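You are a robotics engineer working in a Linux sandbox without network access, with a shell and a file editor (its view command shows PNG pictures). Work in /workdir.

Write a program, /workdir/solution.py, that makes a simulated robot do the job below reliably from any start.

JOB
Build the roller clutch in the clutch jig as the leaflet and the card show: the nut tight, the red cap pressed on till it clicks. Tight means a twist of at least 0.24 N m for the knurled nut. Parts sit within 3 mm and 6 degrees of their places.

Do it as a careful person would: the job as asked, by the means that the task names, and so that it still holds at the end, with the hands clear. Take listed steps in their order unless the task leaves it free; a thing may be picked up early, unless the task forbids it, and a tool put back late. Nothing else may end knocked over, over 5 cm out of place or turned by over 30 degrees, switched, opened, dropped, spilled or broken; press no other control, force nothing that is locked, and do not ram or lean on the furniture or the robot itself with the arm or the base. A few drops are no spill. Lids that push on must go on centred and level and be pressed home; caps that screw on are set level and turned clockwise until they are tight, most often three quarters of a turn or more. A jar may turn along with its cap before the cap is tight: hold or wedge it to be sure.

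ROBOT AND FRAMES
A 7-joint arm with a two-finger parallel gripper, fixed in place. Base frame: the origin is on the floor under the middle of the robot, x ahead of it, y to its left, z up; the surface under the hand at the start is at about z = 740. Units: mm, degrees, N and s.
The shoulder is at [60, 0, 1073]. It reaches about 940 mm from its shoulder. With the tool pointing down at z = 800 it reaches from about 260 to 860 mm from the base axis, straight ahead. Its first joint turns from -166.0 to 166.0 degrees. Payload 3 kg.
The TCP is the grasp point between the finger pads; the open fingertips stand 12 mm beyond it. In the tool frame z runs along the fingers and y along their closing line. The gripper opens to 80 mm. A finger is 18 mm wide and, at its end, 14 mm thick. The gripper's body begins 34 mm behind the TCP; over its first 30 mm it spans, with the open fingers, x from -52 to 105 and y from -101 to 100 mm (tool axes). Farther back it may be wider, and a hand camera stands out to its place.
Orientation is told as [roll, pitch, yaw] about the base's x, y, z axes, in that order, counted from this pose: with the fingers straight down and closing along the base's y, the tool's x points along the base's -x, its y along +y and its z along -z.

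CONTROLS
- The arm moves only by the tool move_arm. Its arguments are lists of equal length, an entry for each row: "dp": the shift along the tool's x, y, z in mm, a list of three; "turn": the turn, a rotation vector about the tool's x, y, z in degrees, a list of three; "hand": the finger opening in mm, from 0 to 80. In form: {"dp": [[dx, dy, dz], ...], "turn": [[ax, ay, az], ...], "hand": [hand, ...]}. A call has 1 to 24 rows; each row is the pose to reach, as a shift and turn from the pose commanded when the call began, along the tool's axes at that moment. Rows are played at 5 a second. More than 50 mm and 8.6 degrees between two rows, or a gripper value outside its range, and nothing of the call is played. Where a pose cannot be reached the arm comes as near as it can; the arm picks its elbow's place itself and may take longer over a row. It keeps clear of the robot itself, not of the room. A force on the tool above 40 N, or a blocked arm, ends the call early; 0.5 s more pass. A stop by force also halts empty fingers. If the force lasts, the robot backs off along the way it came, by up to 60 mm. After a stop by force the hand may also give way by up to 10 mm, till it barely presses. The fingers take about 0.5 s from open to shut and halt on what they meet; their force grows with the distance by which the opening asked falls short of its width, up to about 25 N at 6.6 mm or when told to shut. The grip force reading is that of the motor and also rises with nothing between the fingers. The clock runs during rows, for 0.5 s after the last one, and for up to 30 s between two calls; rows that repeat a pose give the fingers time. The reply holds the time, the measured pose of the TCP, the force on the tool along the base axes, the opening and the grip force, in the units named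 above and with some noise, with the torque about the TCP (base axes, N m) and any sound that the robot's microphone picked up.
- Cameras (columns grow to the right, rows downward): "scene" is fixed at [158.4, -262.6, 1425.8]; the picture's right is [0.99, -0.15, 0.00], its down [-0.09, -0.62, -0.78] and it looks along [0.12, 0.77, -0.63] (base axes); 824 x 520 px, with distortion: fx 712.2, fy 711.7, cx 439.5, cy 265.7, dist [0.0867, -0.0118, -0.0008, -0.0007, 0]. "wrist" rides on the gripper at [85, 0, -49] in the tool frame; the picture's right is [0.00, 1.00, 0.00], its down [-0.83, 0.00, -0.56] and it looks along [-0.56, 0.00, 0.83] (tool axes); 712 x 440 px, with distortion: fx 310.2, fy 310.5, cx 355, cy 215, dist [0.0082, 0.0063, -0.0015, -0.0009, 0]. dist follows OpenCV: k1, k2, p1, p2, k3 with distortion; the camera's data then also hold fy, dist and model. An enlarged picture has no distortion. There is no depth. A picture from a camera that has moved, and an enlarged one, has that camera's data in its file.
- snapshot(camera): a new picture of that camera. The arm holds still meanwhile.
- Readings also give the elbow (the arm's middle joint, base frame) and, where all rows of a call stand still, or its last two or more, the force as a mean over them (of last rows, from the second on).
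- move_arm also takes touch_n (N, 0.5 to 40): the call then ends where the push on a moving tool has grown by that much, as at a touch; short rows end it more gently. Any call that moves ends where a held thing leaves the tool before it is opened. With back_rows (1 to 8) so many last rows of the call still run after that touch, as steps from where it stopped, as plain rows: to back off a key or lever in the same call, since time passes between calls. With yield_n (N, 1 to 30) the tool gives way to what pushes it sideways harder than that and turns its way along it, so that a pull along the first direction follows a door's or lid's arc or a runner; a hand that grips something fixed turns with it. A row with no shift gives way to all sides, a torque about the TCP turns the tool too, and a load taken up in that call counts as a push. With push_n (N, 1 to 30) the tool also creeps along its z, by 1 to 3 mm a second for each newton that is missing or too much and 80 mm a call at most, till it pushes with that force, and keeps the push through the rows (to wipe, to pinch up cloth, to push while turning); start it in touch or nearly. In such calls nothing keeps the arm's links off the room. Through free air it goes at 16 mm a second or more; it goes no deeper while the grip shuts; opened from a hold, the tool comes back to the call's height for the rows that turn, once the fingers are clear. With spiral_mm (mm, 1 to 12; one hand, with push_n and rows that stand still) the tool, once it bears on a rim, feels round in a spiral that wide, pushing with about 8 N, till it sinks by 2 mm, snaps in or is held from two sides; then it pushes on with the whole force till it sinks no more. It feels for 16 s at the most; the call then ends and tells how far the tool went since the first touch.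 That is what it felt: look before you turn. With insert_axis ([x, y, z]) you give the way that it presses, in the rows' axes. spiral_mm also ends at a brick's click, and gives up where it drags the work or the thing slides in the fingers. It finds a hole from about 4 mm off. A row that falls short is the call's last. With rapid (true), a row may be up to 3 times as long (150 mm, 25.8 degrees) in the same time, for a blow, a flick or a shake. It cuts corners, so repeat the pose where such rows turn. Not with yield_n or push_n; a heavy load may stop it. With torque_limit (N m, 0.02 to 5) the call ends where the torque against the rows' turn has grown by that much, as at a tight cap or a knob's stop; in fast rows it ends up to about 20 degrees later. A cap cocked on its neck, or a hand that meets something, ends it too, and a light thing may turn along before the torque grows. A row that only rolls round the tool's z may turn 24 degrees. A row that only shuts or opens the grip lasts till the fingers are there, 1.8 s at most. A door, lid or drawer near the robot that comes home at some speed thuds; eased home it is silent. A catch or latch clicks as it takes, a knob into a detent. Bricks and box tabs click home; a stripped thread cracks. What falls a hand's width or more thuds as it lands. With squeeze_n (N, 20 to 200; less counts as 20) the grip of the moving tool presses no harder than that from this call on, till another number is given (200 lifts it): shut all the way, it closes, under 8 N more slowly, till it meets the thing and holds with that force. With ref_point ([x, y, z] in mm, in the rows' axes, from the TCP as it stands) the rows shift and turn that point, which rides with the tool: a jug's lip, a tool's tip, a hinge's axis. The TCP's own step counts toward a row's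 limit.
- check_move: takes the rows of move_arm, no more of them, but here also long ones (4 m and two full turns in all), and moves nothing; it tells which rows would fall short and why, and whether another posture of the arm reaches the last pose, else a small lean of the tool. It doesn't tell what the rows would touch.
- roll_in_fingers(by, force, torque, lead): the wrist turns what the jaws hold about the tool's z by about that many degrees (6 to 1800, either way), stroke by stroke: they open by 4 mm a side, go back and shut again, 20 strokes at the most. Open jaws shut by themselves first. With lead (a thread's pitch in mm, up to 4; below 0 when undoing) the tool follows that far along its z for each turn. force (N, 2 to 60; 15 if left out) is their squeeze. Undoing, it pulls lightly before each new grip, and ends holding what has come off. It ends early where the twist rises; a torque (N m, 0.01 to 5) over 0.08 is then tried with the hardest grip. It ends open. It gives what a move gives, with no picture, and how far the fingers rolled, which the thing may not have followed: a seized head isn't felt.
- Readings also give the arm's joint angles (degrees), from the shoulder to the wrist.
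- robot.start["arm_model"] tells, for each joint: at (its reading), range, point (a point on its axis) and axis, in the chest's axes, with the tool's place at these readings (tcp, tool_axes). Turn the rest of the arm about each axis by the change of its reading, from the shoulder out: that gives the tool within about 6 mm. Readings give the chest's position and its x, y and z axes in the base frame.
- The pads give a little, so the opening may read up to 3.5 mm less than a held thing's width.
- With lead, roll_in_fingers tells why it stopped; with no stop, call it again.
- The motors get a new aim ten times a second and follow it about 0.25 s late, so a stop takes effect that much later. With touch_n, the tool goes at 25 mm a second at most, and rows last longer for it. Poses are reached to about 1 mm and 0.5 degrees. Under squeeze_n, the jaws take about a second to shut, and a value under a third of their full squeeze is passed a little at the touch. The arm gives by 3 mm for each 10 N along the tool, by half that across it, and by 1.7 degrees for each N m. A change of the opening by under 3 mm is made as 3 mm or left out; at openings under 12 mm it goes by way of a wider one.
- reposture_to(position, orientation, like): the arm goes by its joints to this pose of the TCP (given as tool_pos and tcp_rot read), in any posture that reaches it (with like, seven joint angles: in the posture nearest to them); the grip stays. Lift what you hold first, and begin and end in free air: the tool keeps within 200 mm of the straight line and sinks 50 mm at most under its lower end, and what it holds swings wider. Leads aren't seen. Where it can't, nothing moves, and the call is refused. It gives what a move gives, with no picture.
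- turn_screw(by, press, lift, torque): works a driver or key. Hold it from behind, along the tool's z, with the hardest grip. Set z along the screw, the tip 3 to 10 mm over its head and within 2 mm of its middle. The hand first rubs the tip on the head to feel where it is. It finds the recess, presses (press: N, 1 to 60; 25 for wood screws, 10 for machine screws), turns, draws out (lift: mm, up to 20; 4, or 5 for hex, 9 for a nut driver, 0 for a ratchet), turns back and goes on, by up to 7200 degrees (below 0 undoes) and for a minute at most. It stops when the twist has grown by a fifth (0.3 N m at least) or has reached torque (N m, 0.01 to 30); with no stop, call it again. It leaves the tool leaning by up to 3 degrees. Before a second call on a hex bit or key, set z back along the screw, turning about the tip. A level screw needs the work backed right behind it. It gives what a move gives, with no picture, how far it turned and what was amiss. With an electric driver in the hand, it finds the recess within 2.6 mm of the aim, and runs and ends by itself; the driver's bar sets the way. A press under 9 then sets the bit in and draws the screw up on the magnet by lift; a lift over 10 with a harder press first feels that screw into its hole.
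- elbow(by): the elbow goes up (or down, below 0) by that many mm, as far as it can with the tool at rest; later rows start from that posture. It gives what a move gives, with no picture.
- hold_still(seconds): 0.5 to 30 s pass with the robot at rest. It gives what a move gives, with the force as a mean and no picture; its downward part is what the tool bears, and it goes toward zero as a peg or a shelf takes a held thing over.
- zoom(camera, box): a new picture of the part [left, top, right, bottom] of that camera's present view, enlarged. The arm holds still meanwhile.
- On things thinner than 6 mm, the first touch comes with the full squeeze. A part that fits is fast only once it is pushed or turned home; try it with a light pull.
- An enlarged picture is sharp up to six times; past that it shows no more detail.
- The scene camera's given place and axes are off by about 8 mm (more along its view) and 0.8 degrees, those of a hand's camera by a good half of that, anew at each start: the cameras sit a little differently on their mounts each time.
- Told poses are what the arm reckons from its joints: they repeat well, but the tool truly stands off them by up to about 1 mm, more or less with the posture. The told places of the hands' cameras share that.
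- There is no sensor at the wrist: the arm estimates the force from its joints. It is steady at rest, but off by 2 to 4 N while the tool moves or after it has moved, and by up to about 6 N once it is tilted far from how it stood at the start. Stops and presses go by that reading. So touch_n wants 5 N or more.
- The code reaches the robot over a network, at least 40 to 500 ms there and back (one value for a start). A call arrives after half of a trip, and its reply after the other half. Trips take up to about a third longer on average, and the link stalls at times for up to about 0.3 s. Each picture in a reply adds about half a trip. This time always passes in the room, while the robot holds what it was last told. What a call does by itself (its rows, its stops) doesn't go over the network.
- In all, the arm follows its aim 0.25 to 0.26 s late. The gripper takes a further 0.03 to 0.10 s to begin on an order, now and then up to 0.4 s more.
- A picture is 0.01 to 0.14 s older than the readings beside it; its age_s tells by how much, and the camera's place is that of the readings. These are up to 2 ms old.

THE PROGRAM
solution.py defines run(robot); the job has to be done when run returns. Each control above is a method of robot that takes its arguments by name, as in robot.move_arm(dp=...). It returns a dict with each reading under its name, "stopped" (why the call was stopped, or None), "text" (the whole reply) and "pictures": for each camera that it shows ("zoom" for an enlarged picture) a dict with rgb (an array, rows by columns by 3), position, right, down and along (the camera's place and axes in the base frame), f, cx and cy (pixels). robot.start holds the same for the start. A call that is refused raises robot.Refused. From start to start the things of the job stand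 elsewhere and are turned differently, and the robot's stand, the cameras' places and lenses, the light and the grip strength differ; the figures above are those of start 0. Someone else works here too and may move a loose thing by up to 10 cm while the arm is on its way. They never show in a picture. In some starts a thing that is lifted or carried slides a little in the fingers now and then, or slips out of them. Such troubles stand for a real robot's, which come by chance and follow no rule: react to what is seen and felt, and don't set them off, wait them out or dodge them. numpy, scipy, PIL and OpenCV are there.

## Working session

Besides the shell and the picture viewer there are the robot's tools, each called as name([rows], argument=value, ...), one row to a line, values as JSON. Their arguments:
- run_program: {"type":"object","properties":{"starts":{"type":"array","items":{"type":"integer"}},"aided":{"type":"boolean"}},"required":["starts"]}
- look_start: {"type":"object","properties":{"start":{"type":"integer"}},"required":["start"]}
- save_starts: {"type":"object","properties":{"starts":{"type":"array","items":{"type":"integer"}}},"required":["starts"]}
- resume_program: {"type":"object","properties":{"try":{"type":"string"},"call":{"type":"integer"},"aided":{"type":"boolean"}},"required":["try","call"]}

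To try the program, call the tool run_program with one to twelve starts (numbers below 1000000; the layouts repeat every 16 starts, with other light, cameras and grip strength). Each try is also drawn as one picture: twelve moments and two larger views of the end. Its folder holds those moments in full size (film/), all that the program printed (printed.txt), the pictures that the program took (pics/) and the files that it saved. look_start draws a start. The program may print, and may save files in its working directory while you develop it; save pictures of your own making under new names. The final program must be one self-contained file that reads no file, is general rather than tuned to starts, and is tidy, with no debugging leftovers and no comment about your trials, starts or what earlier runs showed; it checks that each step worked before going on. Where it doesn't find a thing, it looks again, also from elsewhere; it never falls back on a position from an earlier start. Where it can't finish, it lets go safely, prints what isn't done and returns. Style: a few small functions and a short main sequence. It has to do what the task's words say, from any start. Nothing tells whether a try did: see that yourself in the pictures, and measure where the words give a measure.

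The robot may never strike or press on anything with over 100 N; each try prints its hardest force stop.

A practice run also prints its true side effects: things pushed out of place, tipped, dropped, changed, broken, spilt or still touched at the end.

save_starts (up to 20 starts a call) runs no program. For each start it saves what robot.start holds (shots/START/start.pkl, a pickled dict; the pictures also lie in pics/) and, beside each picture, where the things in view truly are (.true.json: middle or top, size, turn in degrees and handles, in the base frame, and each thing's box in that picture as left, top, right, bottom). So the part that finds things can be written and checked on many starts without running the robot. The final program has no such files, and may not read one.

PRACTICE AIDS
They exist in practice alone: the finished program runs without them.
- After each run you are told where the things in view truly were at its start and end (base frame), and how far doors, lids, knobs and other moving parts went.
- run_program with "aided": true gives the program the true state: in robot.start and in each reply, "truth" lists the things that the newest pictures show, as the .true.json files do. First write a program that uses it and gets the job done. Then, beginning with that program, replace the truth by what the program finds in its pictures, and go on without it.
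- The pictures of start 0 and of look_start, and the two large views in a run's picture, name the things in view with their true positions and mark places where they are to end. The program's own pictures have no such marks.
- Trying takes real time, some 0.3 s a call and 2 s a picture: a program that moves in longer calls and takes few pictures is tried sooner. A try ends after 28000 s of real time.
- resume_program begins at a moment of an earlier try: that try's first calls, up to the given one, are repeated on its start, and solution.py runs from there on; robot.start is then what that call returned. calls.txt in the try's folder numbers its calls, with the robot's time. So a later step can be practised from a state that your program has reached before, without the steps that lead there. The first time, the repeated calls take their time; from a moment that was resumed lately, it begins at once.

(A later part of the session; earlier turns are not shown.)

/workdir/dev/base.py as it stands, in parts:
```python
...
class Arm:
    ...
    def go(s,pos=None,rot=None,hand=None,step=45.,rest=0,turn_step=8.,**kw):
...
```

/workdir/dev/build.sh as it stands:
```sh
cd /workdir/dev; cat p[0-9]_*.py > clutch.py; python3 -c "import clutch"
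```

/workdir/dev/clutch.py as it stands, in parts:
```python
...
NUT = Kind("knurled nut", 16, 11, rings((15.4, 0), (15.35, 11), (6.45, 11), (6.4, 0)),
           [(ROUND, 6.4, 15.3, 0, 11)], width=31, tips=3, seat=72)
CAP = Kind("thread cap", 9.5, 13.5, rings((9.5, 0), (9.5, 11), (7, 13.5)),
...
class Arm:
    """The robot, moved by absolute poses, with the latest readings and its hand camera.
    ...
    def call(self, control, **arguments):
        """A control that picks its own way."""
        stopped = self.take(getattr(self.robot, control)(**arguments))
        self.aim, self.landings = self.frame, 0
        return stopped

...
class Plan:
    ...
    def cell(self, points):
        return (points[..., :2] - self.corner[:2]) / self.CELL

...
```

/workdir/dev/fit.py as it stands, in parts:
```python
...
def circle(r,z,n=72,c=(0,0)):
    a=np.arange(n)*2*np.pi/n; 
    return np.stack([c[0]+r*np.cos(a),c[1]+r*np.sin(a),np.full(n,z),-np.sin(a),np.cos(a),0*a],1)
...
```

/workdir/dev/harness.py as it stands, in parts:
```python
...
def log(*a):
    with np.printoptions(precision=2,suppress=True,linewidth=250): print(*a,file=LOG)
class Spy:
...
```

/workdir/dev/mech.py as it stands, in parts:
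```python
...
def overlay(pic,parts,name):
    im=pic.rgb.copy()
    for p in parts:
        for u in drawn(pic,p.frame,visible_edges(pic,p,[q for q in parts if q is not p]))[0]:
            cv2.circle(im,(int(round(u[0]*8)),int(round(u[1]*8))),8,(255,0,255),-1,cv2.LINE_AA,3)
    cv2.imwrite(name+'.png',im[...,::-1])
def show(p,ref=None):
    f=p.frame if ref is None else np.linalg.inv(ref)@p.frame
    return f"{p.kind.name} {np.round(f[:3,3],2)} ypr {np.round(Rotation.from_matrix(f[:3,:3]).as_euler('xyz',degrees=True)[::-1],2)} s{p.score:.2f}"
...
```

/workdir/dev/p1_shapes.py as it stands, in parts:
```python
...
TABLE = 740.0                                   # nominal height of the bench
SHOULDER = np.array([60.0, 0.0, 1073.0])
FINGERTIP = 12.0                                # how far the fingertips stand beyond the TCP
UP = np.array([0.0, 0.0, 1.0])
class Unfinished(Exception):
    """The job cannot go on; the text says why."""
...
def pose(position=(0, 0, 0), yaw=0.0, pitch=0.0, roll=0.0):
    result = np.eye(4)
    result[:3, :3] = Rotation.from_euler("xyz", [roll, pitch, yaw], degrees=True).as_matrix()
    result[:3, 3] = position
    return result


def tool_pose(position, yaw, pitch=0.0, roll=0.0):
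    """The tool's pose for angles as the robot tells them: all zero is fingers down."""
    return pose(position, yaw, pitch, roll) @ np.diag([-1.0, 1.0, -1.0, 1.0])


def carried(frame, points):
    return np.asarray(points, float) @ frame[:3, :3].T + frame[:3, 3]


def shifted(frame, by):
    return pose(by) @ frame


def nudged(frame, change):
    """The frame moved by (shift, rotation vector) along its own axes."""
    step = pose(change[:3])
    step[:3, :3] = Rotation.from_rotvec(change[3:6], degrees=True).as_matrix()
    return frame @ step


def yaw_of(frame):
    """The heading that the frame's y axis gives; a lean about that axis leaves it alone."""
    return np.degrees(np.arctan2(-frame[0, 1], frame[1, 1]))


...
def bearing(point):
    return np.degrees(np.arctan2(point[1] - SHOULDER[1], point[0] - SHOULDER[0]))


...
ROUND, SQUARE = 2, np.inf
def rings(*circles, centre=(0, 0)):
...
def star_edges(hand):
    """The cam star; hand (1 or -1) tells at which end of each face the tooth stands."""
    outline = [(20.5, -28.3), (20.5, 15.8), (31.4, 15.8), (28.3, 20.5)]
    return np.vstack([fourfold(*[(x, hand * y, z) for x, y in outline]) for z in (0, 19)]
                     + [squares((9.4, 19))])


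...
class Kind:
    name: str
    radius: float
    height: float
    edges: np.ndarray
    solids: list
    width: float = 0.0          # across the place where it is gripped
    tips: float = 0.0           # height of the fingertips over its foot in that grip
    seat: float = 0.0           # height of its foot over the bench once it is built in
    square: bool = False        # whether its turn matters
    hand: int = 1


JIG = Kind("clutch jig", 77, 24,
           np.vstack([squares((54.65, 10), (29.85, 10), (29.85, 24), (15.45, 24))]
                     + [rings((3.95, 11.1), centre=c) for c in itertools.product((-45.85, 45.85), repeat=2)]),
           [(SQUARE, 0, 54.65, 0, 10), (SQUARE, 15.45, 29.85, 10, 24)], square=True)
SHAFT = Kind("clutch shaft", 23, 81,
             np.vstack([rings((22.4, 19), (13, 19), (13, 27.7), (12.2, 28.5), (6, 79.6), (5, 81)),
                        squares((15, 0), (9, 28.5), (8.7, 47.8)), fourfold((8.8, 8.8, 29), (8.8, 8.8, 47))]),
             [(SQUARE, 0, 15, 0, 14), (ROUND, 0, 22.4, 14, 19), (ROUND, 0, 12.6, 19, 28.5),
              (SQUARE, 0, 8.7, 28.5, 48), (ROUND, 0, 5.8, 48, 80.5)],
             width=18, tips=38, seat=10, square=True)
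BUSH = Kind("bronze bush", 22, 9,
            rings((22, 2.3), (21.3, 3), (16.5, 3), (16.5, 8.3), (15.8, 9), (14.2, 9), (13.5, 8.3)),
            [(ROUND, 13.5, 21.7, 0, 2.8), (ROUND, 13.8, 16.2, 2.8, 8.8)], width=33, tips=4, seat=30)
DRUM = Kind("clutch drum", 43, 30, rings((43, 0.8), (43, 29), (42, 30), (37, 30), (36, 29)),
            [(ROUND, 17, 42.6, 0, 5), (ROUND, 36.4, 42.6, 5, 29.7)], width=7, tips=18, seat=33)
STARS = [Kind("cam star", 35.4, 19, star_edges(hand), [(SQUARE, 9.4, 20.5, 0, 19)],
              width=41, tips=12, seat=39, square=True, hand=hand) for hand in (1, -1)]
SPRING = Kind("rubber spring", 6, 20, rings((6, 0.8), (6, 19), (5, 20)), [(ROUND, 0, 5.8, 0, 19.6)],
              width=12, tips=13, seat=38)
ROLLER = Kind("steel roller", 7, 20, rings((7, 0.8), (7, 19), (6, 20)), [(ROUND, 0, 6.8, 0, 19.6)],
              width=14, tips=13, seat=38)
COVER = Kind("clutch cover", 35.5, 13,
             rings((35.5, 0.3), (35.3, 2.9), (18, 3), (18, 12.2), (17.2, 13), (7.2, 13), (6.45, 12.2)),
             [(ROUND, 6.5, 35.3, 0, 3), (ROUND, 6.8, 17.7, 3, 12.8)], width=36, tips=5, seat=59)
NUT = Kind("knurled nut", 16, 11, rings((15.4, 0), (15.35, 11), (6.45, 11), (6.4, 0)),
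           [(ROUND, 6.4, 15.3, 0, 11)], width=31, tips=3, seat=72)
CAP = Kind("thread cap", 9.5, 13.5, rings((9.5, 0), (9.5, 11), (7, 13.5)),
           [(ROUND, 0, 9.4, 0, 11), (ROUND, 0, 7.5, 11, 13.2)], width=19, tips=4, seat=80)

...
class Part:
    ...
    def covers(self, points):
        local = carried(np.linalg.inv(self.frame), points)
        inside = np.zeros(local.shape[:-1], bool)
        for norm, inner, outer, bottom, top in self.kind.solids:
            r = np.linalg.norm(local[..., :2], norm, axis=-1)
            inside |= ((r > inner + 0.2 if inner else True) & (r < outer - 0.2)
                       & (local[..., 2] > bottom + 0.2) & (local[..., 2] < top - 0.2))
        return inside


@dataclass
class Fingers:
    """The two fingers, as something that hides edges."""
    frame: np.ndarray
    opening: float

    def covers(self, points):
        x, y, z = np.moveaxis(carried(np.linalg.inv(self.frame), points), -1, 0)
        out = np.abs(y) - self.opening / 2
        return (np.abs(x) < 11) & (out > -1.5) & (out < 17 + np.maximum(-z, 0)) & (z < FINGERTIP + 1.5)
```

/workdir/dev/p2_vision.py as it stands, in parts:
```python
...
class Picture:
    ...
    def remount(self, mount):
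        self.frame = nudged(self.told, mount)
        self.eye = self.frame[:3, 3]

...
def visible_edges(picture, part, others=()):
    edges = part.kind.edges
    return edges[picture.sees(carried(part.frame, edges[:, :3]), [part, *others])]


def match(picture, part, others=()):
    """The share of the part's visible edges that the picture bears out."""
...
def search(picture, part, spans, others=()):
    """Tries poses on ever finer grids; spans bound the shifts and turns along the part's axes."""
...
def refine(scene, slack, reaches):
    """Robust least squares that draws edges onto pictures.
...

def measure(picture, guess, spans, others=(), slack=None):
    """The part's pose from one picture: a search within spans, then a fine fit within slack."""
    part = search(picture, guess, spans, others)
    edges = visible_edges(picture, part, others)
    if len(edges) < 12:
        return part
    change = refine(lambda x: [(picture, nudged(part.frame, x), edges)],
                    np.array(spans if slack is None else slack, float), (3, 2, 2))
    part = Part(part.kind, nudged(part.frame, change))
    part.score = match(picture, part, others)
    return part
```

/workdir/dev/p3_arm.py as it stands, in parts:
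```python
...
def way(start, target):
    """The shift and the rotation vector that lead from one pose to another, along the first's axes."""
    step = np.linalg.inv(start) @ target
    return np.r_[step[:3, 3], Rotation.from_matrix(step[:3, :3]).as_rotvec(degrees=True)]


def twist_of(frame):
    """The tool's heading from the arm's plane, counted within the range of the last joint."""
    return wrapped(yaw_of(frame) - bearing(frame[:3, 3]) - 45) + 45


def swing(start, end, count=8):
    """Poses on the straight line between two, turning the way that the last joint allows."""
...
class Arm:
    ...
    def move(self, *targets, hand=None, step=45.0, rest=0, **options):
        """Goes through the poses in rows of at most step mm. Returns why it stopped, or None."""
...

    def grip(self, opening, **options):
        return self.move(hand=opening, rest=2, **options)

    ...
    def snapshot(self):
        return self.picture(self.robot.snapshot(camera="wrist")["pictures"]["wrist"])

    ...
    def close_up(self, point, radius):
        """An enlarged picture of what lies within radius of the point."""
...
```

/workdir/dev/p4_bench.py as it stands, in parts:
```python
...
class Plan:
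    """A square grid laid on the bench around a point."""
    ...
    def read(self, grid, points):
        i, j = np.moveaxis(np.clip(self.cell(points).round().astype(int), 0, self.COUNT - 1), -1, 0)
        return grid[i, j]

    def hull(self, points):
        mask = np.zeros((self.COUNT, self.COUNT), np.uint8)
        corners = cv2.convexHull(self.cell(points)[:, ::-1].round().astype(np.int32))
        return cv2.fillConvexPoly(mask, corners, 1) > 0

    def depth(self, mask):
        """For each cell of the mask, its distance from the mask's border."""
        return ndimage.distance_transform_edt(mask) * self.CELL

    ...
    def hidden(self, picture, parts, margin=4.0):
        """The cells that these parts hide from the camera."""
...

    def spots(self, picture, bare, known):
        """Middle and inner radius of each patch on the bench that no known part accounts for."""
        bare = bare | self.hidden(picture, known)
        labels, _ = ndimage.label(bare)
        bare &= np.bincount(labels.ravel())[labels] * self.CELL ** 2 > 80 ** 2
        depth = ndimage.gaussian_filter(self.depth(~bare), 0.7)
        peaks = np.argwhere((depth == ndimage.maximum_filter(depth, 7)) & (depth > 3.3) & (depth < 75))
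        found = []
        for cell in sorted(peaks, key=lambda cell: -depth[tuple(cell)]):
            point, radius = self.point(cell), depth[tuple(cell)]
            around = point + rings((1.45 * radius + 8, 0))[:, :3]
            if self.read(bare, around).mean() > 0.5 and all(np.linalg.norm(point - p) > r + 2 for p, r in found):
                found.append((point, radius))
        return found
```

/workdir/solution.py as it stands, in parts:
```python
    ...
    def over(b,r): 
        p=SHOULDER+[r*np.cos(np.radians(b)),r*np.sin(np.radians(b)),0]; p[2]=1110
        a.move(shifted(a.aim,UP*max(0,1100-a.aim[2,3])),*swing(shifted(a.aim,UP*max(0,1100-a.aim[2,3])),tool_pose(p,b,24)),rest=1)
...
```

```bash
cd /workdir/dev; python3 - <<'E'
import re
s=open('p1_shapes.py').read()
s=s.replace('''STARS = [Kind("cam star", 35.4, 19, star_edges(hand), [(SQUARE, 9.4, 20.5, 0, 19)],''','''STARS = [Kind("cam star", 35.4, 19, star_edges(hand), [(SQUARE, 9.4, 20.5, 0, 19), (ROUND, 35, 35, 0, 19)],''')
s=s.replace('''width=19, tips=4, seat=80)''','''width=19, tips=4, seat=85)
SEQUENCE = [SHAFT, BUSH, DRUM, STARS[0], *[SPRING] * 4, *[ROLLER] * 4, COVER, NUT, CAP]
KINDS = [SHAFT, BUSH, DRUM, *STARS, SPRING, ROLLER, COVER, NUT, CAP]
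BAYS = {SPRING: (27.1, 9.2), ROLLER: (28.05, -5.0)}     # beside a face of the star whose tooth is at +y''')
s=s.replace('''[(SQUARE, 0, 54.65, 0, 10), (SQUARE, 15.45, 29.85, 10, 24)], square=True)''','''[(SQUARE, 0, 54.65, 0, 10), (SQUARE, 15.45, 29.85, 10, 24)], square=True)''')
s=s.replace('''        return inside

''','''        return inside

    def distance(self, points):
        """How far the points are from the part, its holes counted as filled."""
        local = carried(np.linalg.inv(self.frame), points)
        gaps = []
        for norm, _, outer, bottom, top in self.kind.solids:
            aside = np.linalg.norm(local[..., :2], norm, axis=-1) - outer
            above = np.maximum(local[..., 2] - top, bottom - local[..., 2])
            gaps.append(np.where((aside > 0) & (above > 0), np.hypot(aside, above), np.maximum(aside, above)))
        return np.min(gaps, 0)

''',1)
s=s.replace('''def nudged(frame, change):''','''def raised(frame, height):
    return shifted(frame, UP * max(0, height - frame[2, 3]))


def nudged(frame, change):''')
s=s.replace('''    hand: int = 1

''','''    hand: int = 1
    aside: float = 0.0          # how far from its axis it is gripped

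    @property
    def extent(self):
        return np.hypot(self.radius, self.height / 2)

''')
s=s.replace('width=7, tips=18, seat=33)','width=7, tips=18, seat=33, aside=39.5)')
open('p1_shapes.py','w').write(s)

s=open('p2_vision.py').read()
i=s.index('def measure(')
s=s[:i]+'''def fitted(pictures, parts, slack, others=()):
    """The parts, moved as one so that their edges fit the pictures best."""
    anchor, views = parts[0].frame, []
    for picture, part in itertools.product(pictures, parts):
        edges = visible_edges(picture, part, [other for other in (*parts, *others) if other is not part])
        views += [(picture, part, edges)] * (len(edges) >= 12)

    def moved(frame, x):
        return nudged(anchor, x) @ np.linalg.inv(anchor) @ frame

    change = np.zeros(6)
    if views:
        change = refine(lambda x: [(picture, moved(part.frame, x), edges) for picture, part, edges in views],
                        np.array(slack, float), (3, 2, 2))
    return [replace(part, frame=moved(part.frame, change)) for part in parts]


def measure(picture, guess, spans, others=(), slack=None):
    """The part's pose from one picture: a search within spans, then a fine fit within slack."""
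    part, = fitted([picture], [search(picture, guess, spans, others)], slack or spans, others)
    return replace(part, score=match(picture, part, others))
'''
open('p2_vision.py','w').write(s)

s=open('p3_arm.py').read()
s=s.replace('''    def grip(self, opening, **options):''','''    def hop(self, goal, **options):
        """Goes up, across and down to the goal."""
        start, end = raised(self.aim, goal[2, 3]), raised(goal, self.aim[2, 3])
        return self.move(start, *swing(start, end), goal, rest=1, **options)

    def reaches(self, goal):
        path = swing(raised(self.aim, goal[2, 3]), raised(goal, self.aim[2, 3])) + [goal]
        rows = np.array([way(self.aim, frame) for frame in path])
        return "would fall short" not in self.robot.check_move(
            dp=rows[:, :3].tolist(), turn=rows[:, 3:].tolist(), hand=[self.hand] * len(rows))

    def grip(self, opening, **options):''')
open('p3_arm.py','w').write(s.rstrip()+'\n')
E
cat > p5_find_calib.py <<'E'


# ---------------------------------------------------------------- finding the jig

def facing(point, distance, yaw, pitch=0.0):
    """The tool's pose with the point this far ahead of the TCP."""
    return tool_pose(point, yaw, pitch) @ pose((0, 0, -distance))


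def overhead(heading, reach):
    """A pose over everything on the bench, from which the hand camera looks nearly straight down."""
    place = carried(pose(SHOULDER, heading), (np.clip(reach, 440, 660), 0, CEILING - SHOULDER[2]))
    return tool_pose(place, heading, 24)


def calibrate(arm, jig):
    """Finds the true mount of the hand camera from several views of the jig. Returns the jig."""
    ahead, views = bearing(jig.point()), []
    for turn, pitch, distance, aside in ((0, 0, 220, 100), (0, 25, 130, 0), (-90, 0, 90, 0),
                                         (90, 0, 90, 0), (0, 0, 90, 0)):
        arm.hop(facing(jig.point(1), distance, ahead + turn, pitch) @ pose((0, aside, 0)))
        picture = arm.close_up(jig.point(), 80)
        seen = measure(picture, jig, (14, 14, 0, 0, 0, 4))
        seen = measure(picture, seen, (5, 5, 8, 0, 0, 0), slack=(5, 5, 8, 1, 1, 2))
        if seen.score > 0.4:
            views.append((picture, seen))
    if len(views) < 4:
        return None
    system = np.vstack([np.c_[np.eye(3), -picture.frame[:3, :3]] for picture, _ in views] + [0.2 * np.eye(6)[3:]])
    places = np.concatenate([seen.frame[:3, 3] for _, seen in views] + [np.zeros(3)])
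    place, shift = np.split(np.linalg.lstsq(system, places, rcond=None)[0], 2)
    start, mount = pose(place, yaw_of(views[-1][1].frame)), arm.mount + np.r_[shift, 0, 0, 0]
    edges = [visible_edges(picture, seen) for picture, seen in views]

    def scene(x):
        for picture, _ in views:
            picture.remount(mount + x[6:])
        return [(picture, nudged(start, x), e) for (picture, _), e in zip(views, edges)]

    x = refine(scene, np.array([5, 5, 5, 0, 0, 2, 5, 5, 5, 1, 1, 1]), (8, 6, 4, 3, 2, 2))
    scene(x)
    jig = Part(JIG, nudged(start, x))
    if np.median([match(picture, jig) for picture, _ in views]) < 0.45:
        return None
    arm.mount = mount + x[6:]
    return jig


def find_jig(arm):
    ahead = bearing(arm.frame[:3, 3])
    for reach, turn in itertools.product((560, 660, 460), (0, -35, 35, -70, 70)):
        arm.hop(overhead(np.clip(ahead + turn, -150, 150), reach), hand=80)
        picture, plan = arm.snapshot(), Plan(arm.frame[:3, 3] * (1, 1, 0) + UP * TABLE)
        for point, radius in plan.spots(picture, plan.bare(picture), []):
            if radius > 45:
                seen = measure(arm.close_up(point, 105), Part(JIG, pose(point)), (18, 18, 0, 0, 0, 45))
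                if seen.score > 0.4 and (jig := calibrate(arm, seen)):
                    return jig
                if seen.score > 0.4:
                    break
    raise Unfinished("the jig was not found")
E
cat > p6_bench.py <<'E'


# ---------------------------------------------------------------- room for the hand

def patch(xs, ys, z):
    """Points at most 7 mm apart on a rectangle across the tool's z."""
    return np.array(list(itertools.product(*[np.linspace(a, b, int(abs(b - a) / 7) + 2) for a, b in (xs, ys)], [z])))


def hand_points(opening):
    """The underside of the hand: fingers, body, connector, camera and wrist."""
    fingers = [patch((-9, 9), (side * opening / 2, side * (opening / 2 + thickness)), z)
               for side in (1, -1) for z, thickness in ((FINGERTIP, 14), (-4, 14), (-18, 24))]
    return np.vstack([*fingers, patch((-21, 21), (-101, 101), -34), patch((-52, -28), (-17, 17), -38),
                      patch((72, 112), (-15, 15), -34), patch((-30, 30), (-86, -86), -130),
                      rings((55, -100), (55, -200), (60, -300))[::8, :3]])


def strain(frame):
    """A cost for a pose near the ends of the arm's reach or of its last joint."""
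    wrist, twist = carried(frame, (0, 0, -210)) - SHOULDER, twist_of(frame)
    out = np.hypot(*wrist[:2])
    return (max(0, np.hypot(out - 88, wrist[2]) - 675) + 0.2 * max(0, 320 - out)
            + 3 * max(0, abs(twist - 45) - 140) + 0.02 * abs(twist))


class Bench:
    """What is known of the bench: the jig, the parts built in, the loose ones and the free ground."""

    def __init__(self, arm, jig):
        self.arm, self.stack, self.loose = arm, [jig], []
        self.table, self.plan = jig.frame[2, 3], Plan(jig.frame[:3, 3])
        self.free = np.zeros((Plan.COUNT, Plan.COUNT), bool)
        self.elbow_room = None

    def others(self, part=None):
        return [other for other in self.stack + self.loose if other is not part]

    def built(self, kind):
        return [part for part in self.stack if part.kind.name == kind.name]

    def missing(self, kind):
        return (sum(k.name == kind.name for k in SEQUENCE)
                > sum(part.kind.name == kind.name for part in self.others()))

    def survey(self):
        middle = self.stack[0].point()
        reach = np.linalg.norm((middle - SHOULDER)[:2])
        for turn, farther in ((0, -110), (-26, -30), (0, 110), (26, -30)):
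            self.scan(overhead(bearing(middle) + turn, reach + farther))

    def scan(self, viewpoint):
        """Looks down on the bench, drops the parts that have gone and identifies new ones."""
        self.arm.hop(viewpoint, hand=80)
        picture = self.arm.snapshot()
        bare = self.plan.bare(picture)
        self.loose = [part for part in self.loose if bare[self.plan.hidden(picture, [part], 0)].mean() < 0.7]
        for point, radius in sorted(self.plan.spots(picture, bare, self.others()),
                                    key=lambda spot: np.linalg.norm(spot[0] - self.stack[0].point())):
            known = self.plan.read(self.plan.hidden(picture, self.others()), point)
            if not known and any(map(self.missing, KINDS)):
                self.identify(point, radius)
        self.free |= bare | self.plan.hidden(picture, self.others(), 8)
        self.elbow_room = self.plan.clearance(self.free)

    def identify(self, point, radius):
        kinds = [kind for kind in KINDS if 0.6 * kind.radius - 2 < radius < 1.3 * kind.radius + 5]
        if not kinds:
            return
        picture = self.arm.close_up(point, max(kind.extent for kind in kinds) + 18)
        slant = (picture.eye - point) * (1, 1, 0) / (picture.eye - point)[2]
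        best = max((measure(picture, Part(kind, pose(point + 0.6 * min(kind.height, 20) * slant)),
                            (10, 10, 0, 0, 0, 45 * kind.square), self.others()) for kind in kinds),
                   key=lambda part: part.score)
        if best.score > 0.45 and all(other.distance(best.point()) > 0 for other in self.others()):
            self.loose.append(best)

    def find(self, kind, near=None):
        """A loose part of this kind. If none is known, it looks again: first near, then all over."""
        views = [] if near is None else [overhead(bearing(near), np.linalg.norm((near - SHOULDER)[:2]))]
        views += [overhead(bearing(self.stack[0].point()) + turn, reach)
                  for reach in (560, 440, 660) for turn in (0, -22, -44, 22, 44)]
        for viewpoint in views:
            found = [part for part in self.loose if part.kind.name == kind.name]
            if found:
                return max(found, key=lambda part: part.score)
            self.scan(viewpoint)
        raise Unfinished(f"the {kind.name} was not found")

    def room(self, frames, points, without=None):
        """For each pose, how far its points keep from the parts, from the foot of whatever else
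        stands on the bench, and from the faces of such things if they lean back like the leaflet."""
        points = np.array([carried(frame, points) for frame in frames])
        height, corners = points[..., 2] - self.table, (points.min((0, 1)), points.max((0, 1)))
        gap = np.full(height.shape, 50.0)
        for part in self.others(without):
            if np.linalg.norm(np.clip(part.point(), *corners) - part.point()) < part.kind.extent + 20:
                gap = np.minimum(gap, part.distance(points))
        wall = np.maximum(self.plan.read(self.elbow_room, points), height - STAND)
        return gap.min(1), wall.min(1), (wall + 0.4 * height).min(1)

    def easiest(self, frames, costs, points, without=None):
        """The index of the reachable pose that leaves the hand most room, with its cost counted in."""
        gap, wall, face = self.room(frames, points, without)
        costs = (costs + np.array([strain(frame) for frame in frames]) + np.maximum(10 - gap, 0)
                 + 15 * np.maximum(4 - gap, 0) + 0.2 * np.maximum(25 - wall, 0) + 2 * np.maximum(12 - face, 0))
        for index in np.argsort(costs)[:40]:
            if gap[index] > 0 and self.arm.reaches(frames[index]):
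                return index
        raise Unfinished("a place is out of reach")

    def travel(self, goal, load=np.zeros((0, 3)), hand=None):
        """Goes to the goal by the lowest way on which the hand and its load keep clear."""
        points = np.vstack([hand_points(self.arm.hand if hand is None else hand), load])
        for height in [*np.arange(max(self.arm.aim[2, 3], goal[2, 3]), CEILING, 15), CEILING]:
            start, end = raised(self.arm.aim, height), raised(goal, height)
            for turn_first in (None, True, False):
                middle = swing(start, end, 2)[0]
                if turn_first is not None:
                    middle[:3, :3] = (end if turn_first else start)[:3, :3]
                path = [start, *swing(start, middle, 12), *swing(middle, end, 12)]
                gap, wall, _ = self.room(path, points)
                clear = gap.min() > 15 and wall.min() > min(20, wall[0], wall[-1]) - 4
                if clear or height >= CEILING:
                    return self.arm.move(*path[::3], goal, hand=hand, rest=1)
E
python3 - <<'E'
s=open('/workdir/dev/p4_bench.py').read()
s=s.replace('''    def spots(self, picture''','''    def clearance(self, free):
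        """For each cell, its distance from the ground that taller things may stand on (below 0 on it).

        That is all ground not seen to be free, but for thin strips and what lies toward the robot.
        """
        seen = self.points[self.depth(free) > 20]
        free = free | (self.hull(np.vstack([seen, SHOULDER + rings((250, 0))[:, :3]])) & ~self.hull(seen))
        blocked = self.depth(self.depth(~free) <= 22) <= 22
        return self.depth(~blocked) - self.depth(blocked)

    def spots(self, picture''')
open('/workdir/dev/p4_bench.py','w').write(s.rstrip()+'\n')
s=open('/workdir/dev/p1_shapes.py').read()
s=s.replace('''SHOULDER = np''','''STAND = 275.0                                   # nothing on the bench is taller than this
CEILING = 1110.0                                # at this height the hand passes over everything
SHOULDER = np''',1)
open('/workdir/dev/p1_shapes.py','w').write(s)
E
git -C /workdir status >/dev/null 2>&1 || (cd /workdir/dev && git init -q . 2>/dev/null; echo git $?); sh build.sh
```

```text
git 127
```

```bash
cd /workdir/dev; cat > p7_job.py <<'E'


# ---------------------------------------------------------------- picking a part

def best_hold(bench, part):
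    """The tool's pose in the part's own frame for the grip that leaves the hand most room."""
    kind, holds, costs = part.kind, [], []
    for yaw, lean, side in itertools.product(range(0, 360, 90 if kind.square else 15), LEANS,
                                             (1, -1) if kind.aside else (1,)):
        height = kind.tips + 3 + 9 * abs(np.sin(np.radians(lean)))
        holds.append(tool_pose(UP * height, yaw, lean) @ pose((0, side * kind.aside, 3 - FINGERTIP)))
        costs.append(0.4 * abs(lean) + 2 * (lean != 0))
    return holds[bench.easiest([part.frame @ hold for hold in holds], costs, hand_points(kind.width + 12), part)]


def sight(bench, part, span):
    """A close-up of a loose part and its pose in it, or None for a part that is not there."""
    picture = bench.arm.close_up(part.point(), part.kind.extent + span)
    seen = max((measure(picture, replace(part, kind=kind), (span, span, 0, 0, 0, span * kind.square),
                        bench.others(part)) for kind in KINDS if kind.name == part.kind.name),
               key=lambda part: part.score)
    if seen.score < 0.4:
        return None
    part.kind, part.frame = seen.kind, seen.frame
    return picture


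def take(bench, part):
    """Grips a loose part. Returns it with its pose in the tool's frame, or None if it is not there."""
    arm, kind, hold = bench.arm, part.kind, best_hold(bench, part)
    bench.travel(shifted(part.frame @ hold, UP * 75), hand=80)
    pictures = [sight(bench, part, 8)]
    if pictures[-1]:
        arm.move(shifted(part.frame @ hold, UP * (kind.height - kind.tips + 6) * (kind is not SHAFT) + UP * 20 * (kind is SHAFT)),
                 hand=kind.width + 12, rest=1)
        pictures.append(sight(bench, part, 3))
    if not pictures[-1]:
        return None
    part.frame = fitted(pictures, [part], (2, 2, 0.5, 0, 0, 2 * kind.square), bench.others(part))[0].frame
    if arm.move(part.frame @ hold, step=6, touch_n=8):
        return None
    arm.grip(0)
    if not kind.width - 4 < arm.opening < kind.width + 2:
        arm.grip(kind.width + 12)
        return None
    held = np.linalg.inv(hold)
    held[[0, 2], 3] = (np.linalg.inv(arm.frame) @ part.frame)[[0, 2], 3]
    return Part(part.kind, held)


def pick(bench, kind):
    near = None
    for _ in range(8):
        part = bench.find(kind, near)
        held, near = take(bench, part), part.point()
        bench.loose.remove(part)
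        if held:
            return held
    raise Unfinished(f"the {kind.name} could not be picked up")


# ---------------------------------------------------------------- building a part in

def place_of(bench, kind):
    """Where the next part of this kind belongs."""
    host = bench.stack[0] if kind is SHAFT else bench.built(STARS[0] if kind in BAYS else SHAFT)[0]
    frame = host.frame @ pose((0, 0, kind.seat - host.kind.seat))
    if kind in BAYS:
        x, y = BAYS[kind]
        return frame @ pose(yaw=90 * len(bench.built(kind))) @ pose((x, host.kind.hand * y, 0))
    return frame


def review(bench, picture, hiding=()):
    """Shifts the jig and all in it to where this picture shows them."""
    for part, seen in zip(bench.stack, fitted([picture], bench.stack, (1, 1, 1, 0, 0, 0.2), [*bench.loose, *hiding])):
        part.frame = seen.frame


def best_release(bench, held):
    """The held part's turn in its place and how high over it the fingers have to let go."""
    place, points = place_of(bench, held.kind), hand_points(held.kind.width + 6)
    turns = np.arange(0, 360, 90 if held.kind.square else 15)
    frames = [place @ pose(yaw=turn) @ np.linalg.inv(held.frame) for turn in turns]
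    drops = np.arange(0, 24.0)
    lowest = [drops[np.argmax(np.append(bench.room([shifted(frame, UP * d) for d in drops], points)[0][:-1] > 0.6, True))]
              for frame in frames]
    ...
E
echo
```

```text
(no output)
```

```bash
cd /workdir/dev; cat > p7_job.py <<'E'


# ---------------------------------------------------------------- picking a part

def best_hold(bench, part):
    """The tool's pose in the part's own frame for the grip that leaves the hand most room."""
    kind, holds, costs = part.kind, [], []
    for yaw, lean, side in itertools.product(range(0, 360, 90 if kind.square else 15), LEANS,
                                             (1, -1) if kind.aside else (1,)):
        height = kind.tips + 3 + 9 * abs(np.sin(np.radians(lean)))
        holds.append(tool_pose(UP * height, yaw, lean) @ pose((0, side * kind.aside, 3 - FINGERTIP)))
        costs.append(0.4 * abs(lean) + 2 * (lean != 0))
    return holds[bench.easiest([part.frame @ hold for hold in holds], costs, hand_points(kind.width + 12), part)]


def sight(bench, part, span):
    """Measures a loose part anew. Returns the picture, or None if the part is not there."""
    picture = bench.arm.close_up(part.point(), part.kind.extent + span)
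    seen = max((measure(picture, replace(part, kind=kind), (span, span, 0, 0, 0, span * kind.square),
                        bench.others(part)) for kind in KINDS if kind.name == part.kind.name),
               key=lambda part: part.score)
    if seen.score < 0.4:
        return None
    part.kind, part.frame = seen.kind, seen.frame
    return picture


def take(bench, part):
    """Grips a loose part. Returns it with its pose in the tool's frame, or None if it is not there."""
    arm, kind, hold = bench.arm, part.kind, best_hold(bench, part)
    bench.travel(shifted(part.frame @ hold, UP * 75), hand=80)
    pictures = [sight(bench, part, 8)]
    if pictures[-1]:
        arm.move(shifted(part.frame @ hold, UP * 18), hand=kind.width + 12, rest=1)
        pictures.append(sight(bench, part, 3))
    if not pictures[-1]:
        return None
    part.frame = fitted(pictures, [part], (2, 2, 0.5, 0, 0, 2 * kind.square), bench.others(part))[0].frame
    if arm.move(part.frame @ hold, step=6, touch_n=8):
        return None
    arm.grip(0)
    if not kind.width - 4 < arm.opening < kind.width + 2:
        arm.grip(kind.width + 12)
        return None
    held = np.linalg.inv(hold)
    held[[0, 2], 3] = (np.linalg.inv(arm.frame) @ part.frame)[[0, 2], 3]
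    return Part(part.kind, held)


def pick(bench, kind):
    near = None
    for _ in range(8):
        part = bench.find(kind, near)
        held, near = take(bench, part), part.point()
        bench.loose.remove(part)
        if held:
            return held
    raise Unfinished(f"the {kind.name} could not be picked up")


# ---------------------------------------------------------------- building a part in

def place_of(bench, kind):
    """Where the next part of this kind belongs."""
    host = bench.stack[0] if kind is SHAFT else bench.built(STARS[0] if kind in BAYS else SHAFT)[0]
    frame = host.frame @ pose((0, 0, kind.seat - host.kind.seat))
    if kind in BAYS:
        x, y = BAYS[kind]
        return frame @ pose(yaw=90 * len(bench.built(kind))) @ pose((x, host.kind.hand * y, 0))
    return frame


def review(bench, picture, hiding=()):
    """Shifts the jig and all in it to where this picture shows them."""
    for part, seen in zip(bench.stack, fitted([picture], bench.stack, (1, 1, 1, 0, 0, 0.2), [*bench.loose, *hiding])):
        part.frame = seen.frame


def best_release(bench, held):
    """The held part's turn in its place, and how high over that the fingers have to let go."""
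    place, points = place_of(bench, held.kind), hand_points(held.kind.width + 6)
    turns, drops, frames = range(0, 360, 90 if held.kind.square else 15), [], []
    for turn in turns:
        frame = place @ pose(yaw=turn) @ np.linalg.inv(held.frame)
        gaps = bench.room([shifted(frame, UP * drop) for drop in range(20)], points)[0]
        drops.append(np.argmax(np.append(gaps > 0.6, True)))
        frames.append(shifted(frame, UP * (drops[-1] + 10)))
    best = bench.easiest(frames, 5.0 * np.array(drops), points)
    return turns[best], drops[best]


def in_hand(arm, held):
    """The held part as the hand camera shows it now."""
    part = Part(held.kind, arm.frame @ held.frame)
    picture = arm.close_up(part.point(), part.kind.extent + 5)
    seen = measure(picture, part, (1.5, 1.5, 1.5, 0, 0, 0), slack=(1, 1, 1, 2, 2, 1.0 * part.kind.square))
    return replace(seen, frame=np.linalg.inv(arm.frame) @ seen.frame)


def lower(arm, goal):
    """Goes down by touch, feeling round for the way in if need be. Returns whether it got there."""
    if arm.move(goal, step=5, touch_n=7) and arm.frame[2, 3] > goal[2, 3] + 1:
        arm.move(rest=3, push_n=9, spiral_mm=3, insert_axis=(-arm.aim[2, :3]).tolist())
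    return arm.frame[2, 3] < goal[2, 3] + 1.5


def set_in(bench, held):
    """Carries the held part to its place and lets go there. Returns it as it should then sit."""
    arm, kind = bench.arm, held.kind
    turn, drop = best_release(bench, held)
    top = max(part.point(1)[2] for part in bench.stack if kind not in BAYS or part.kind is not SHAFT)
    entry = top - place_of(bench, kind)[2, 3]

    def tool_at(height):
        return place_of(bench, kind) @ pose(UP * height, turn) @ np.linalg.inv(held.frame)

    in_hand(arm, held)
    bench.travel(tool_at(entry + 14), load=carried(held.frame, kind.edges[::4, :3]))
    for _ in range(3):
        review(bench, arm.close_up(bench.stack[0].point(1), 85), [Part(kind, arm.frame @ held.frame)])
        if in_hand(arm, held).score < 0.3:
            raise Unfinished(f"the {kind.name} slipped")
        arm.move(tool_at(entry + 4), rest=1)
        if lower(arm, tool_at(drop)):
            arm.grip(kind.width + 6)
            arm.move(shifted(tool_at(entry), UP * 35))
            return Part(kind, place_of(bench, kind) @ pose(yaw=turn))
        arm.move(tool_at(entry + 14), rest=1)
    raise Unfinished(f"the {kind.name} does not go in")


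def inspect(bench, new):
    """Measures everything in the jig anew. Returns whether the new part sits in its place."""
    arm = bench.arm
    arm.grip(80)
    review(bench, arm.close_up(bench.stack[0].point(1), 85), [new])
    picture = arm.close_up(bench.stack[0].point(2.2), 52)
    bench.stack.append(new)
    for part in bench.stack[:0:-1]:
        span = 2.5 if part is new else 1
        seen = measure(picture, part, (span, span, 0, 0, 0, 2 * span * part.kind.square), bench.others(part))
        if seen.score > 0.35:
            part.frame = seen.frame
        part.score = seen.score
    return new.score > 0.35


def build_in(bench, kind):
    part = set_in(bench, pick(bench, kind))
    if not inspect(bench, part):
        raise Unfinished(f"the {kind.name} does not sit in its place")


# ---------------------------------------------------------------- the nut and the cap

def over_axis(bench, height):
    """The upright tool pose on the shaft's axis with the fingertips this high over the bench."""
    point = carried(bench.built(SHAFT)[0].frame, UP * (height + FINGERTIP - SHAFT.seat))
    return tool_pose(point, bearing(point) + 45)


def tighten_nut(bench):
    arm, nut = bench.arm, bench.built(NUT)[0]
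    bench.travel(over_axis(bench, 125), hand=47)
    review(bench, arm.close_up(bench.stack[0].point(1), 85))
    foot = NUT.seat
    for _ in range(12):
        arm.move(over_axis(bench, foot + 2), step=10, rest=1)
        stopped = arm.call("roll_in_fingers", by=360, force=15, torque=0.3, lead=PITCH)
        foot = max(NUT_HOME, foot - PITCH * arm.reply["fingers rolled"] / 360)
        if stopped:
            break
    firm = 0
    for _ in range(8):
        arm.move(over_axis(bench, NUT_HOME + 1.5), hand=47, step=10, rest=1)
        arm.grip(0)
        firm += bool(arm.move(*[arm.aim @ pose(yaw=2 * k) for k in range(1, 21)], torque_limit=0.36))
        arm.grip(47)
        if firm == 2:
            break
    else:
        raise Unfinished("the nut is not tight")
    nut.frame = shifted(nut.frame, UP * (NUT_HOME - NUT.seat))
    arm.move(over_axis(bench, 125))


def press_cap(bench):
    arm = bench.arm
    bench.travel(over_axis(bench, 125), hand=0)
    arm.move(over_axis(bench, CAP.seat + CAP.height + 3), rest=1)
    for force in (15, 22, 30):
        arm.move(over_axis(bench, CAP.seat + CAP.height - 12), step=1.5, touch_n=force)
        if arm.reply.get("heard"):
            break
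    else:
        raise Unfinished("the cap did not click")
    arm.move(over_axis(bench, 200))


def run(robot):
    arm = Arm(robot)
    bench = Bench(arm, find_jig(arm))
    bench.survey()
    for kind in SEQUENCE:
        build_in(bench, kind)
        if kind is NUT:
            tighten_nut(bench)
    press_cap(bench)
E
python3 - <<'E'
s=open('/workdir/dev/p1_shapes.py').read()
s=s.replace('width=31, tips=3, seat=72)','width=31, tips=3, seat=82)')
s=s.replace('''BAYS = ''','''PITCH, NUT_HOME = 1.75, 72.0                            # the thread, and the nut's seat once it is tight
BAYS = ''')
s=s.replace('''UP = np''','''LEANS = (0, 8, -8, 16, -16, 24, 32)             # pitches at which the hand still clears the bench
UP = np''',1)
open('/workdir/dev/p1_shapes.py','w').write(s)
E
sh build.sh
cat > watch.py <<'E'
"""dev wrapper: runs clutch.run with logging hooks"""
from harness import *
import clutch as C, traceback
from mech import overlay, show
def hook(owner,name,after):
    f=getattr(owner,name)
    def g(*a,**k):
        r=f(*a,**k); after(r,*a,**k); return r
    setattr(owner,name,g)
S={}
def truth_near(p):
    T=[t for t in (S['spy'].truth or []) if t['name']==p.kind.name]
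    if not T: return ''
    t=min(T,key=lambda t:np.linalg.norm(np.array(t['centre'])-p.point())); return f" | T {t['centre']} y{t['yaw']} t{t['tilt']} z{t['foot_top_z']}"
def tag(n): return f"o_{S['spy'].n:04d}_{n}"
def keep(r,*a,**k): S['pic']=r
hook(C.Arm,'picture',keep)
def m(r,pic,guess,*a,**k): S['last']=r; log('      measure',show(r))
hook(C,'measure',m)
def ident(r,b,point,radius):
    new=b.loose and b.loose[-1] is not S.get('lastloose')
    if new: S['lastloose']=b.loose[-1]
    log('IDENT',point,round(radius,1),show(b.loose[-1])+truth_near(b.loose[-1]) if new else None)
hook(C.Bench,'identify',ident)
def survey(r,b):
    S['bench']=b; log('SURVEY',[p.kind.name.split()[-1] for p in b.loose],'missing',[k.name for k in C.KINDS if b.missing(k)])
    im=np.dstack([np.clip(128+b.elbow_room*2,0,255),b.free*120,(b.elbow_room>0)*100]).astype(np.uint8)
    for p in b.others(): cv2.circle(im,tuple(b.plan.cell(p.point())[::-1].astype(int).tolist()),int(p.kind.radius/2),(255,255,255),1)
    cv2.imwrite('o_map.png',im[::-1,::-1])
hook(C.Bench,'survey',survey)
hook(C,'find_jig',lambda r,arm: log('JIG',show(r),arm.mount))
def easiest(r,b,frames,costs,points,without=None):
    f=frames[r]; log('EASIEST',f[:3,3],'twist',round(C.twist_of(f)),'lean',round(np.degrees(np.arcsin(f[2,0]))),'room',np.array(b.room([f],points,without)).ravel(),'strain',round(C.strain(f),1),'cost',round(costs[r],1))
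hook(C.Bench,'easiest',easiest)
def sight(r,b,part,span):
    log('SIGHT',r is not None,show(part)+truth_near(part))
    if r is None: overlay(S['pic'],[part],tag('nosight'))
hook(C,'sight',sight)
hook(C,'take',lambda r,b,part: log('TAKE',show(part),'held',r and show(r)))
def inhand(r,arm,held):
    w=C.Part(r.kind,arm.frame@r.frame); log('INHAND',show(r,held.frame)+truth_near(w)); overlay(S['pic'],[w],tag('hand'))
hook(C,'in_hand',inhand)
def review(r,b,pic,hiding=()):
    log('REVIEW',show(b.stack[0]))
hook(C,'review',review)
hook(C,'best_release',lambda r,b,h: log('RELEASE',r))
hook(C,'lower',lambda r,arm,goal: log('LOWER',r,'off',arm.frame[:3,3]-goal[:3,3]))
def inspect(r,b,new):
    log('INSPECT',r,show(new,b.stack[0].frame)+truth_near(new)); overlay(S['pic'],b.stack[1:],tag('built'))
hook(C,'inspect',inspect)
def run(robot):
    S['spy']=spy=Spy(robot); t=time.time()
    try: C.run(spy)
    except C.Unfinished as e: print('UNFINISHED',e); log('UNFINISHED',e)
    except Exception: log(traceback.format_exc()); print(traceback.format_exc()[-400:])
    print('calls',spy.n,'t',spy.last['t'])
E
cat > /workdir/solution.py <<'E'
import sys; sys.path.insert(0,'/workdir/dev')
from watch import run
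E
```

```text
(no output)
```

run_program(starts=[0], aided=true)

```text
start 0: the program ran to its end; ended at 565 s after 360 calls; force stops 0; side effects: none; picture: runs/019_start0/film.png
truly, at the start (base frame, mm): clutch shaft middle [298.0, 643.0, 780.0], turned -70.0 degrees; bronze bush middle [333.0, 444.0, 744.0], turned -131.0 degrees; clutch drum middle [83.0, 576.0, 755.0], turned 132.0 degrees; cam star middle [72.0, 732.0, 750.0], turned 7.0 degrees; rubber spring middle [373.0, 621.0, 750.0], turned 81.0 degrees; steel roller middle [360.0, 397.0, 750.0], turned -53.0 degrees; rubber spring middle [51.0, 445.0, 750.0], turned -104.0 degrees; steel roller middle [412.0, 373.0, 750.0], turned -90.0 degrees; rubber spring middle [336.0, 261.0, 750.0], turned -22.0 degrees; steel roller middle [397.0, 195.0, 750.0], turned -89.0 degrees; rubber spring middle [397.0, 243.0, 750.0], turned -163.0 degrees; steel roller middle [212.0, 370.0, 750.0], turned 84.0 degrees; clutch cover middle [474.0, 435.0, 746.0], turned 82.0 degrees; knurled nut middle [219.0, 427.0, 745.0], turned 121.0 degrees; thread cap middle [391.0, 539.0, 747.0], turned -135.0 degrees
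truly, at the end (base frame, mm): clutch shaft middle [266.0, 514.0, 790.0], turned -46.0 degrees; clutch drum middle [266.0, 515.0, 788.0], turned 114.0 degrees; clutch cover middle [266.0, 514.0, 805.0], turned 112.0 degrees; knurled nut middle [266.0, 514.0, 822.0], turned 166.0 degrees; thread cap middle [391.0, 539.0, 747.0], turned -135.0 degrees; clutch leaflet middle [507.0, 720.0, 873.0], turned -49.0 degrees; clutch card middle [176.0, 831.0, 829.0], turned -45.0 degrees
UNFINISHED the nut is not tight
calls 360 t 564.6
```

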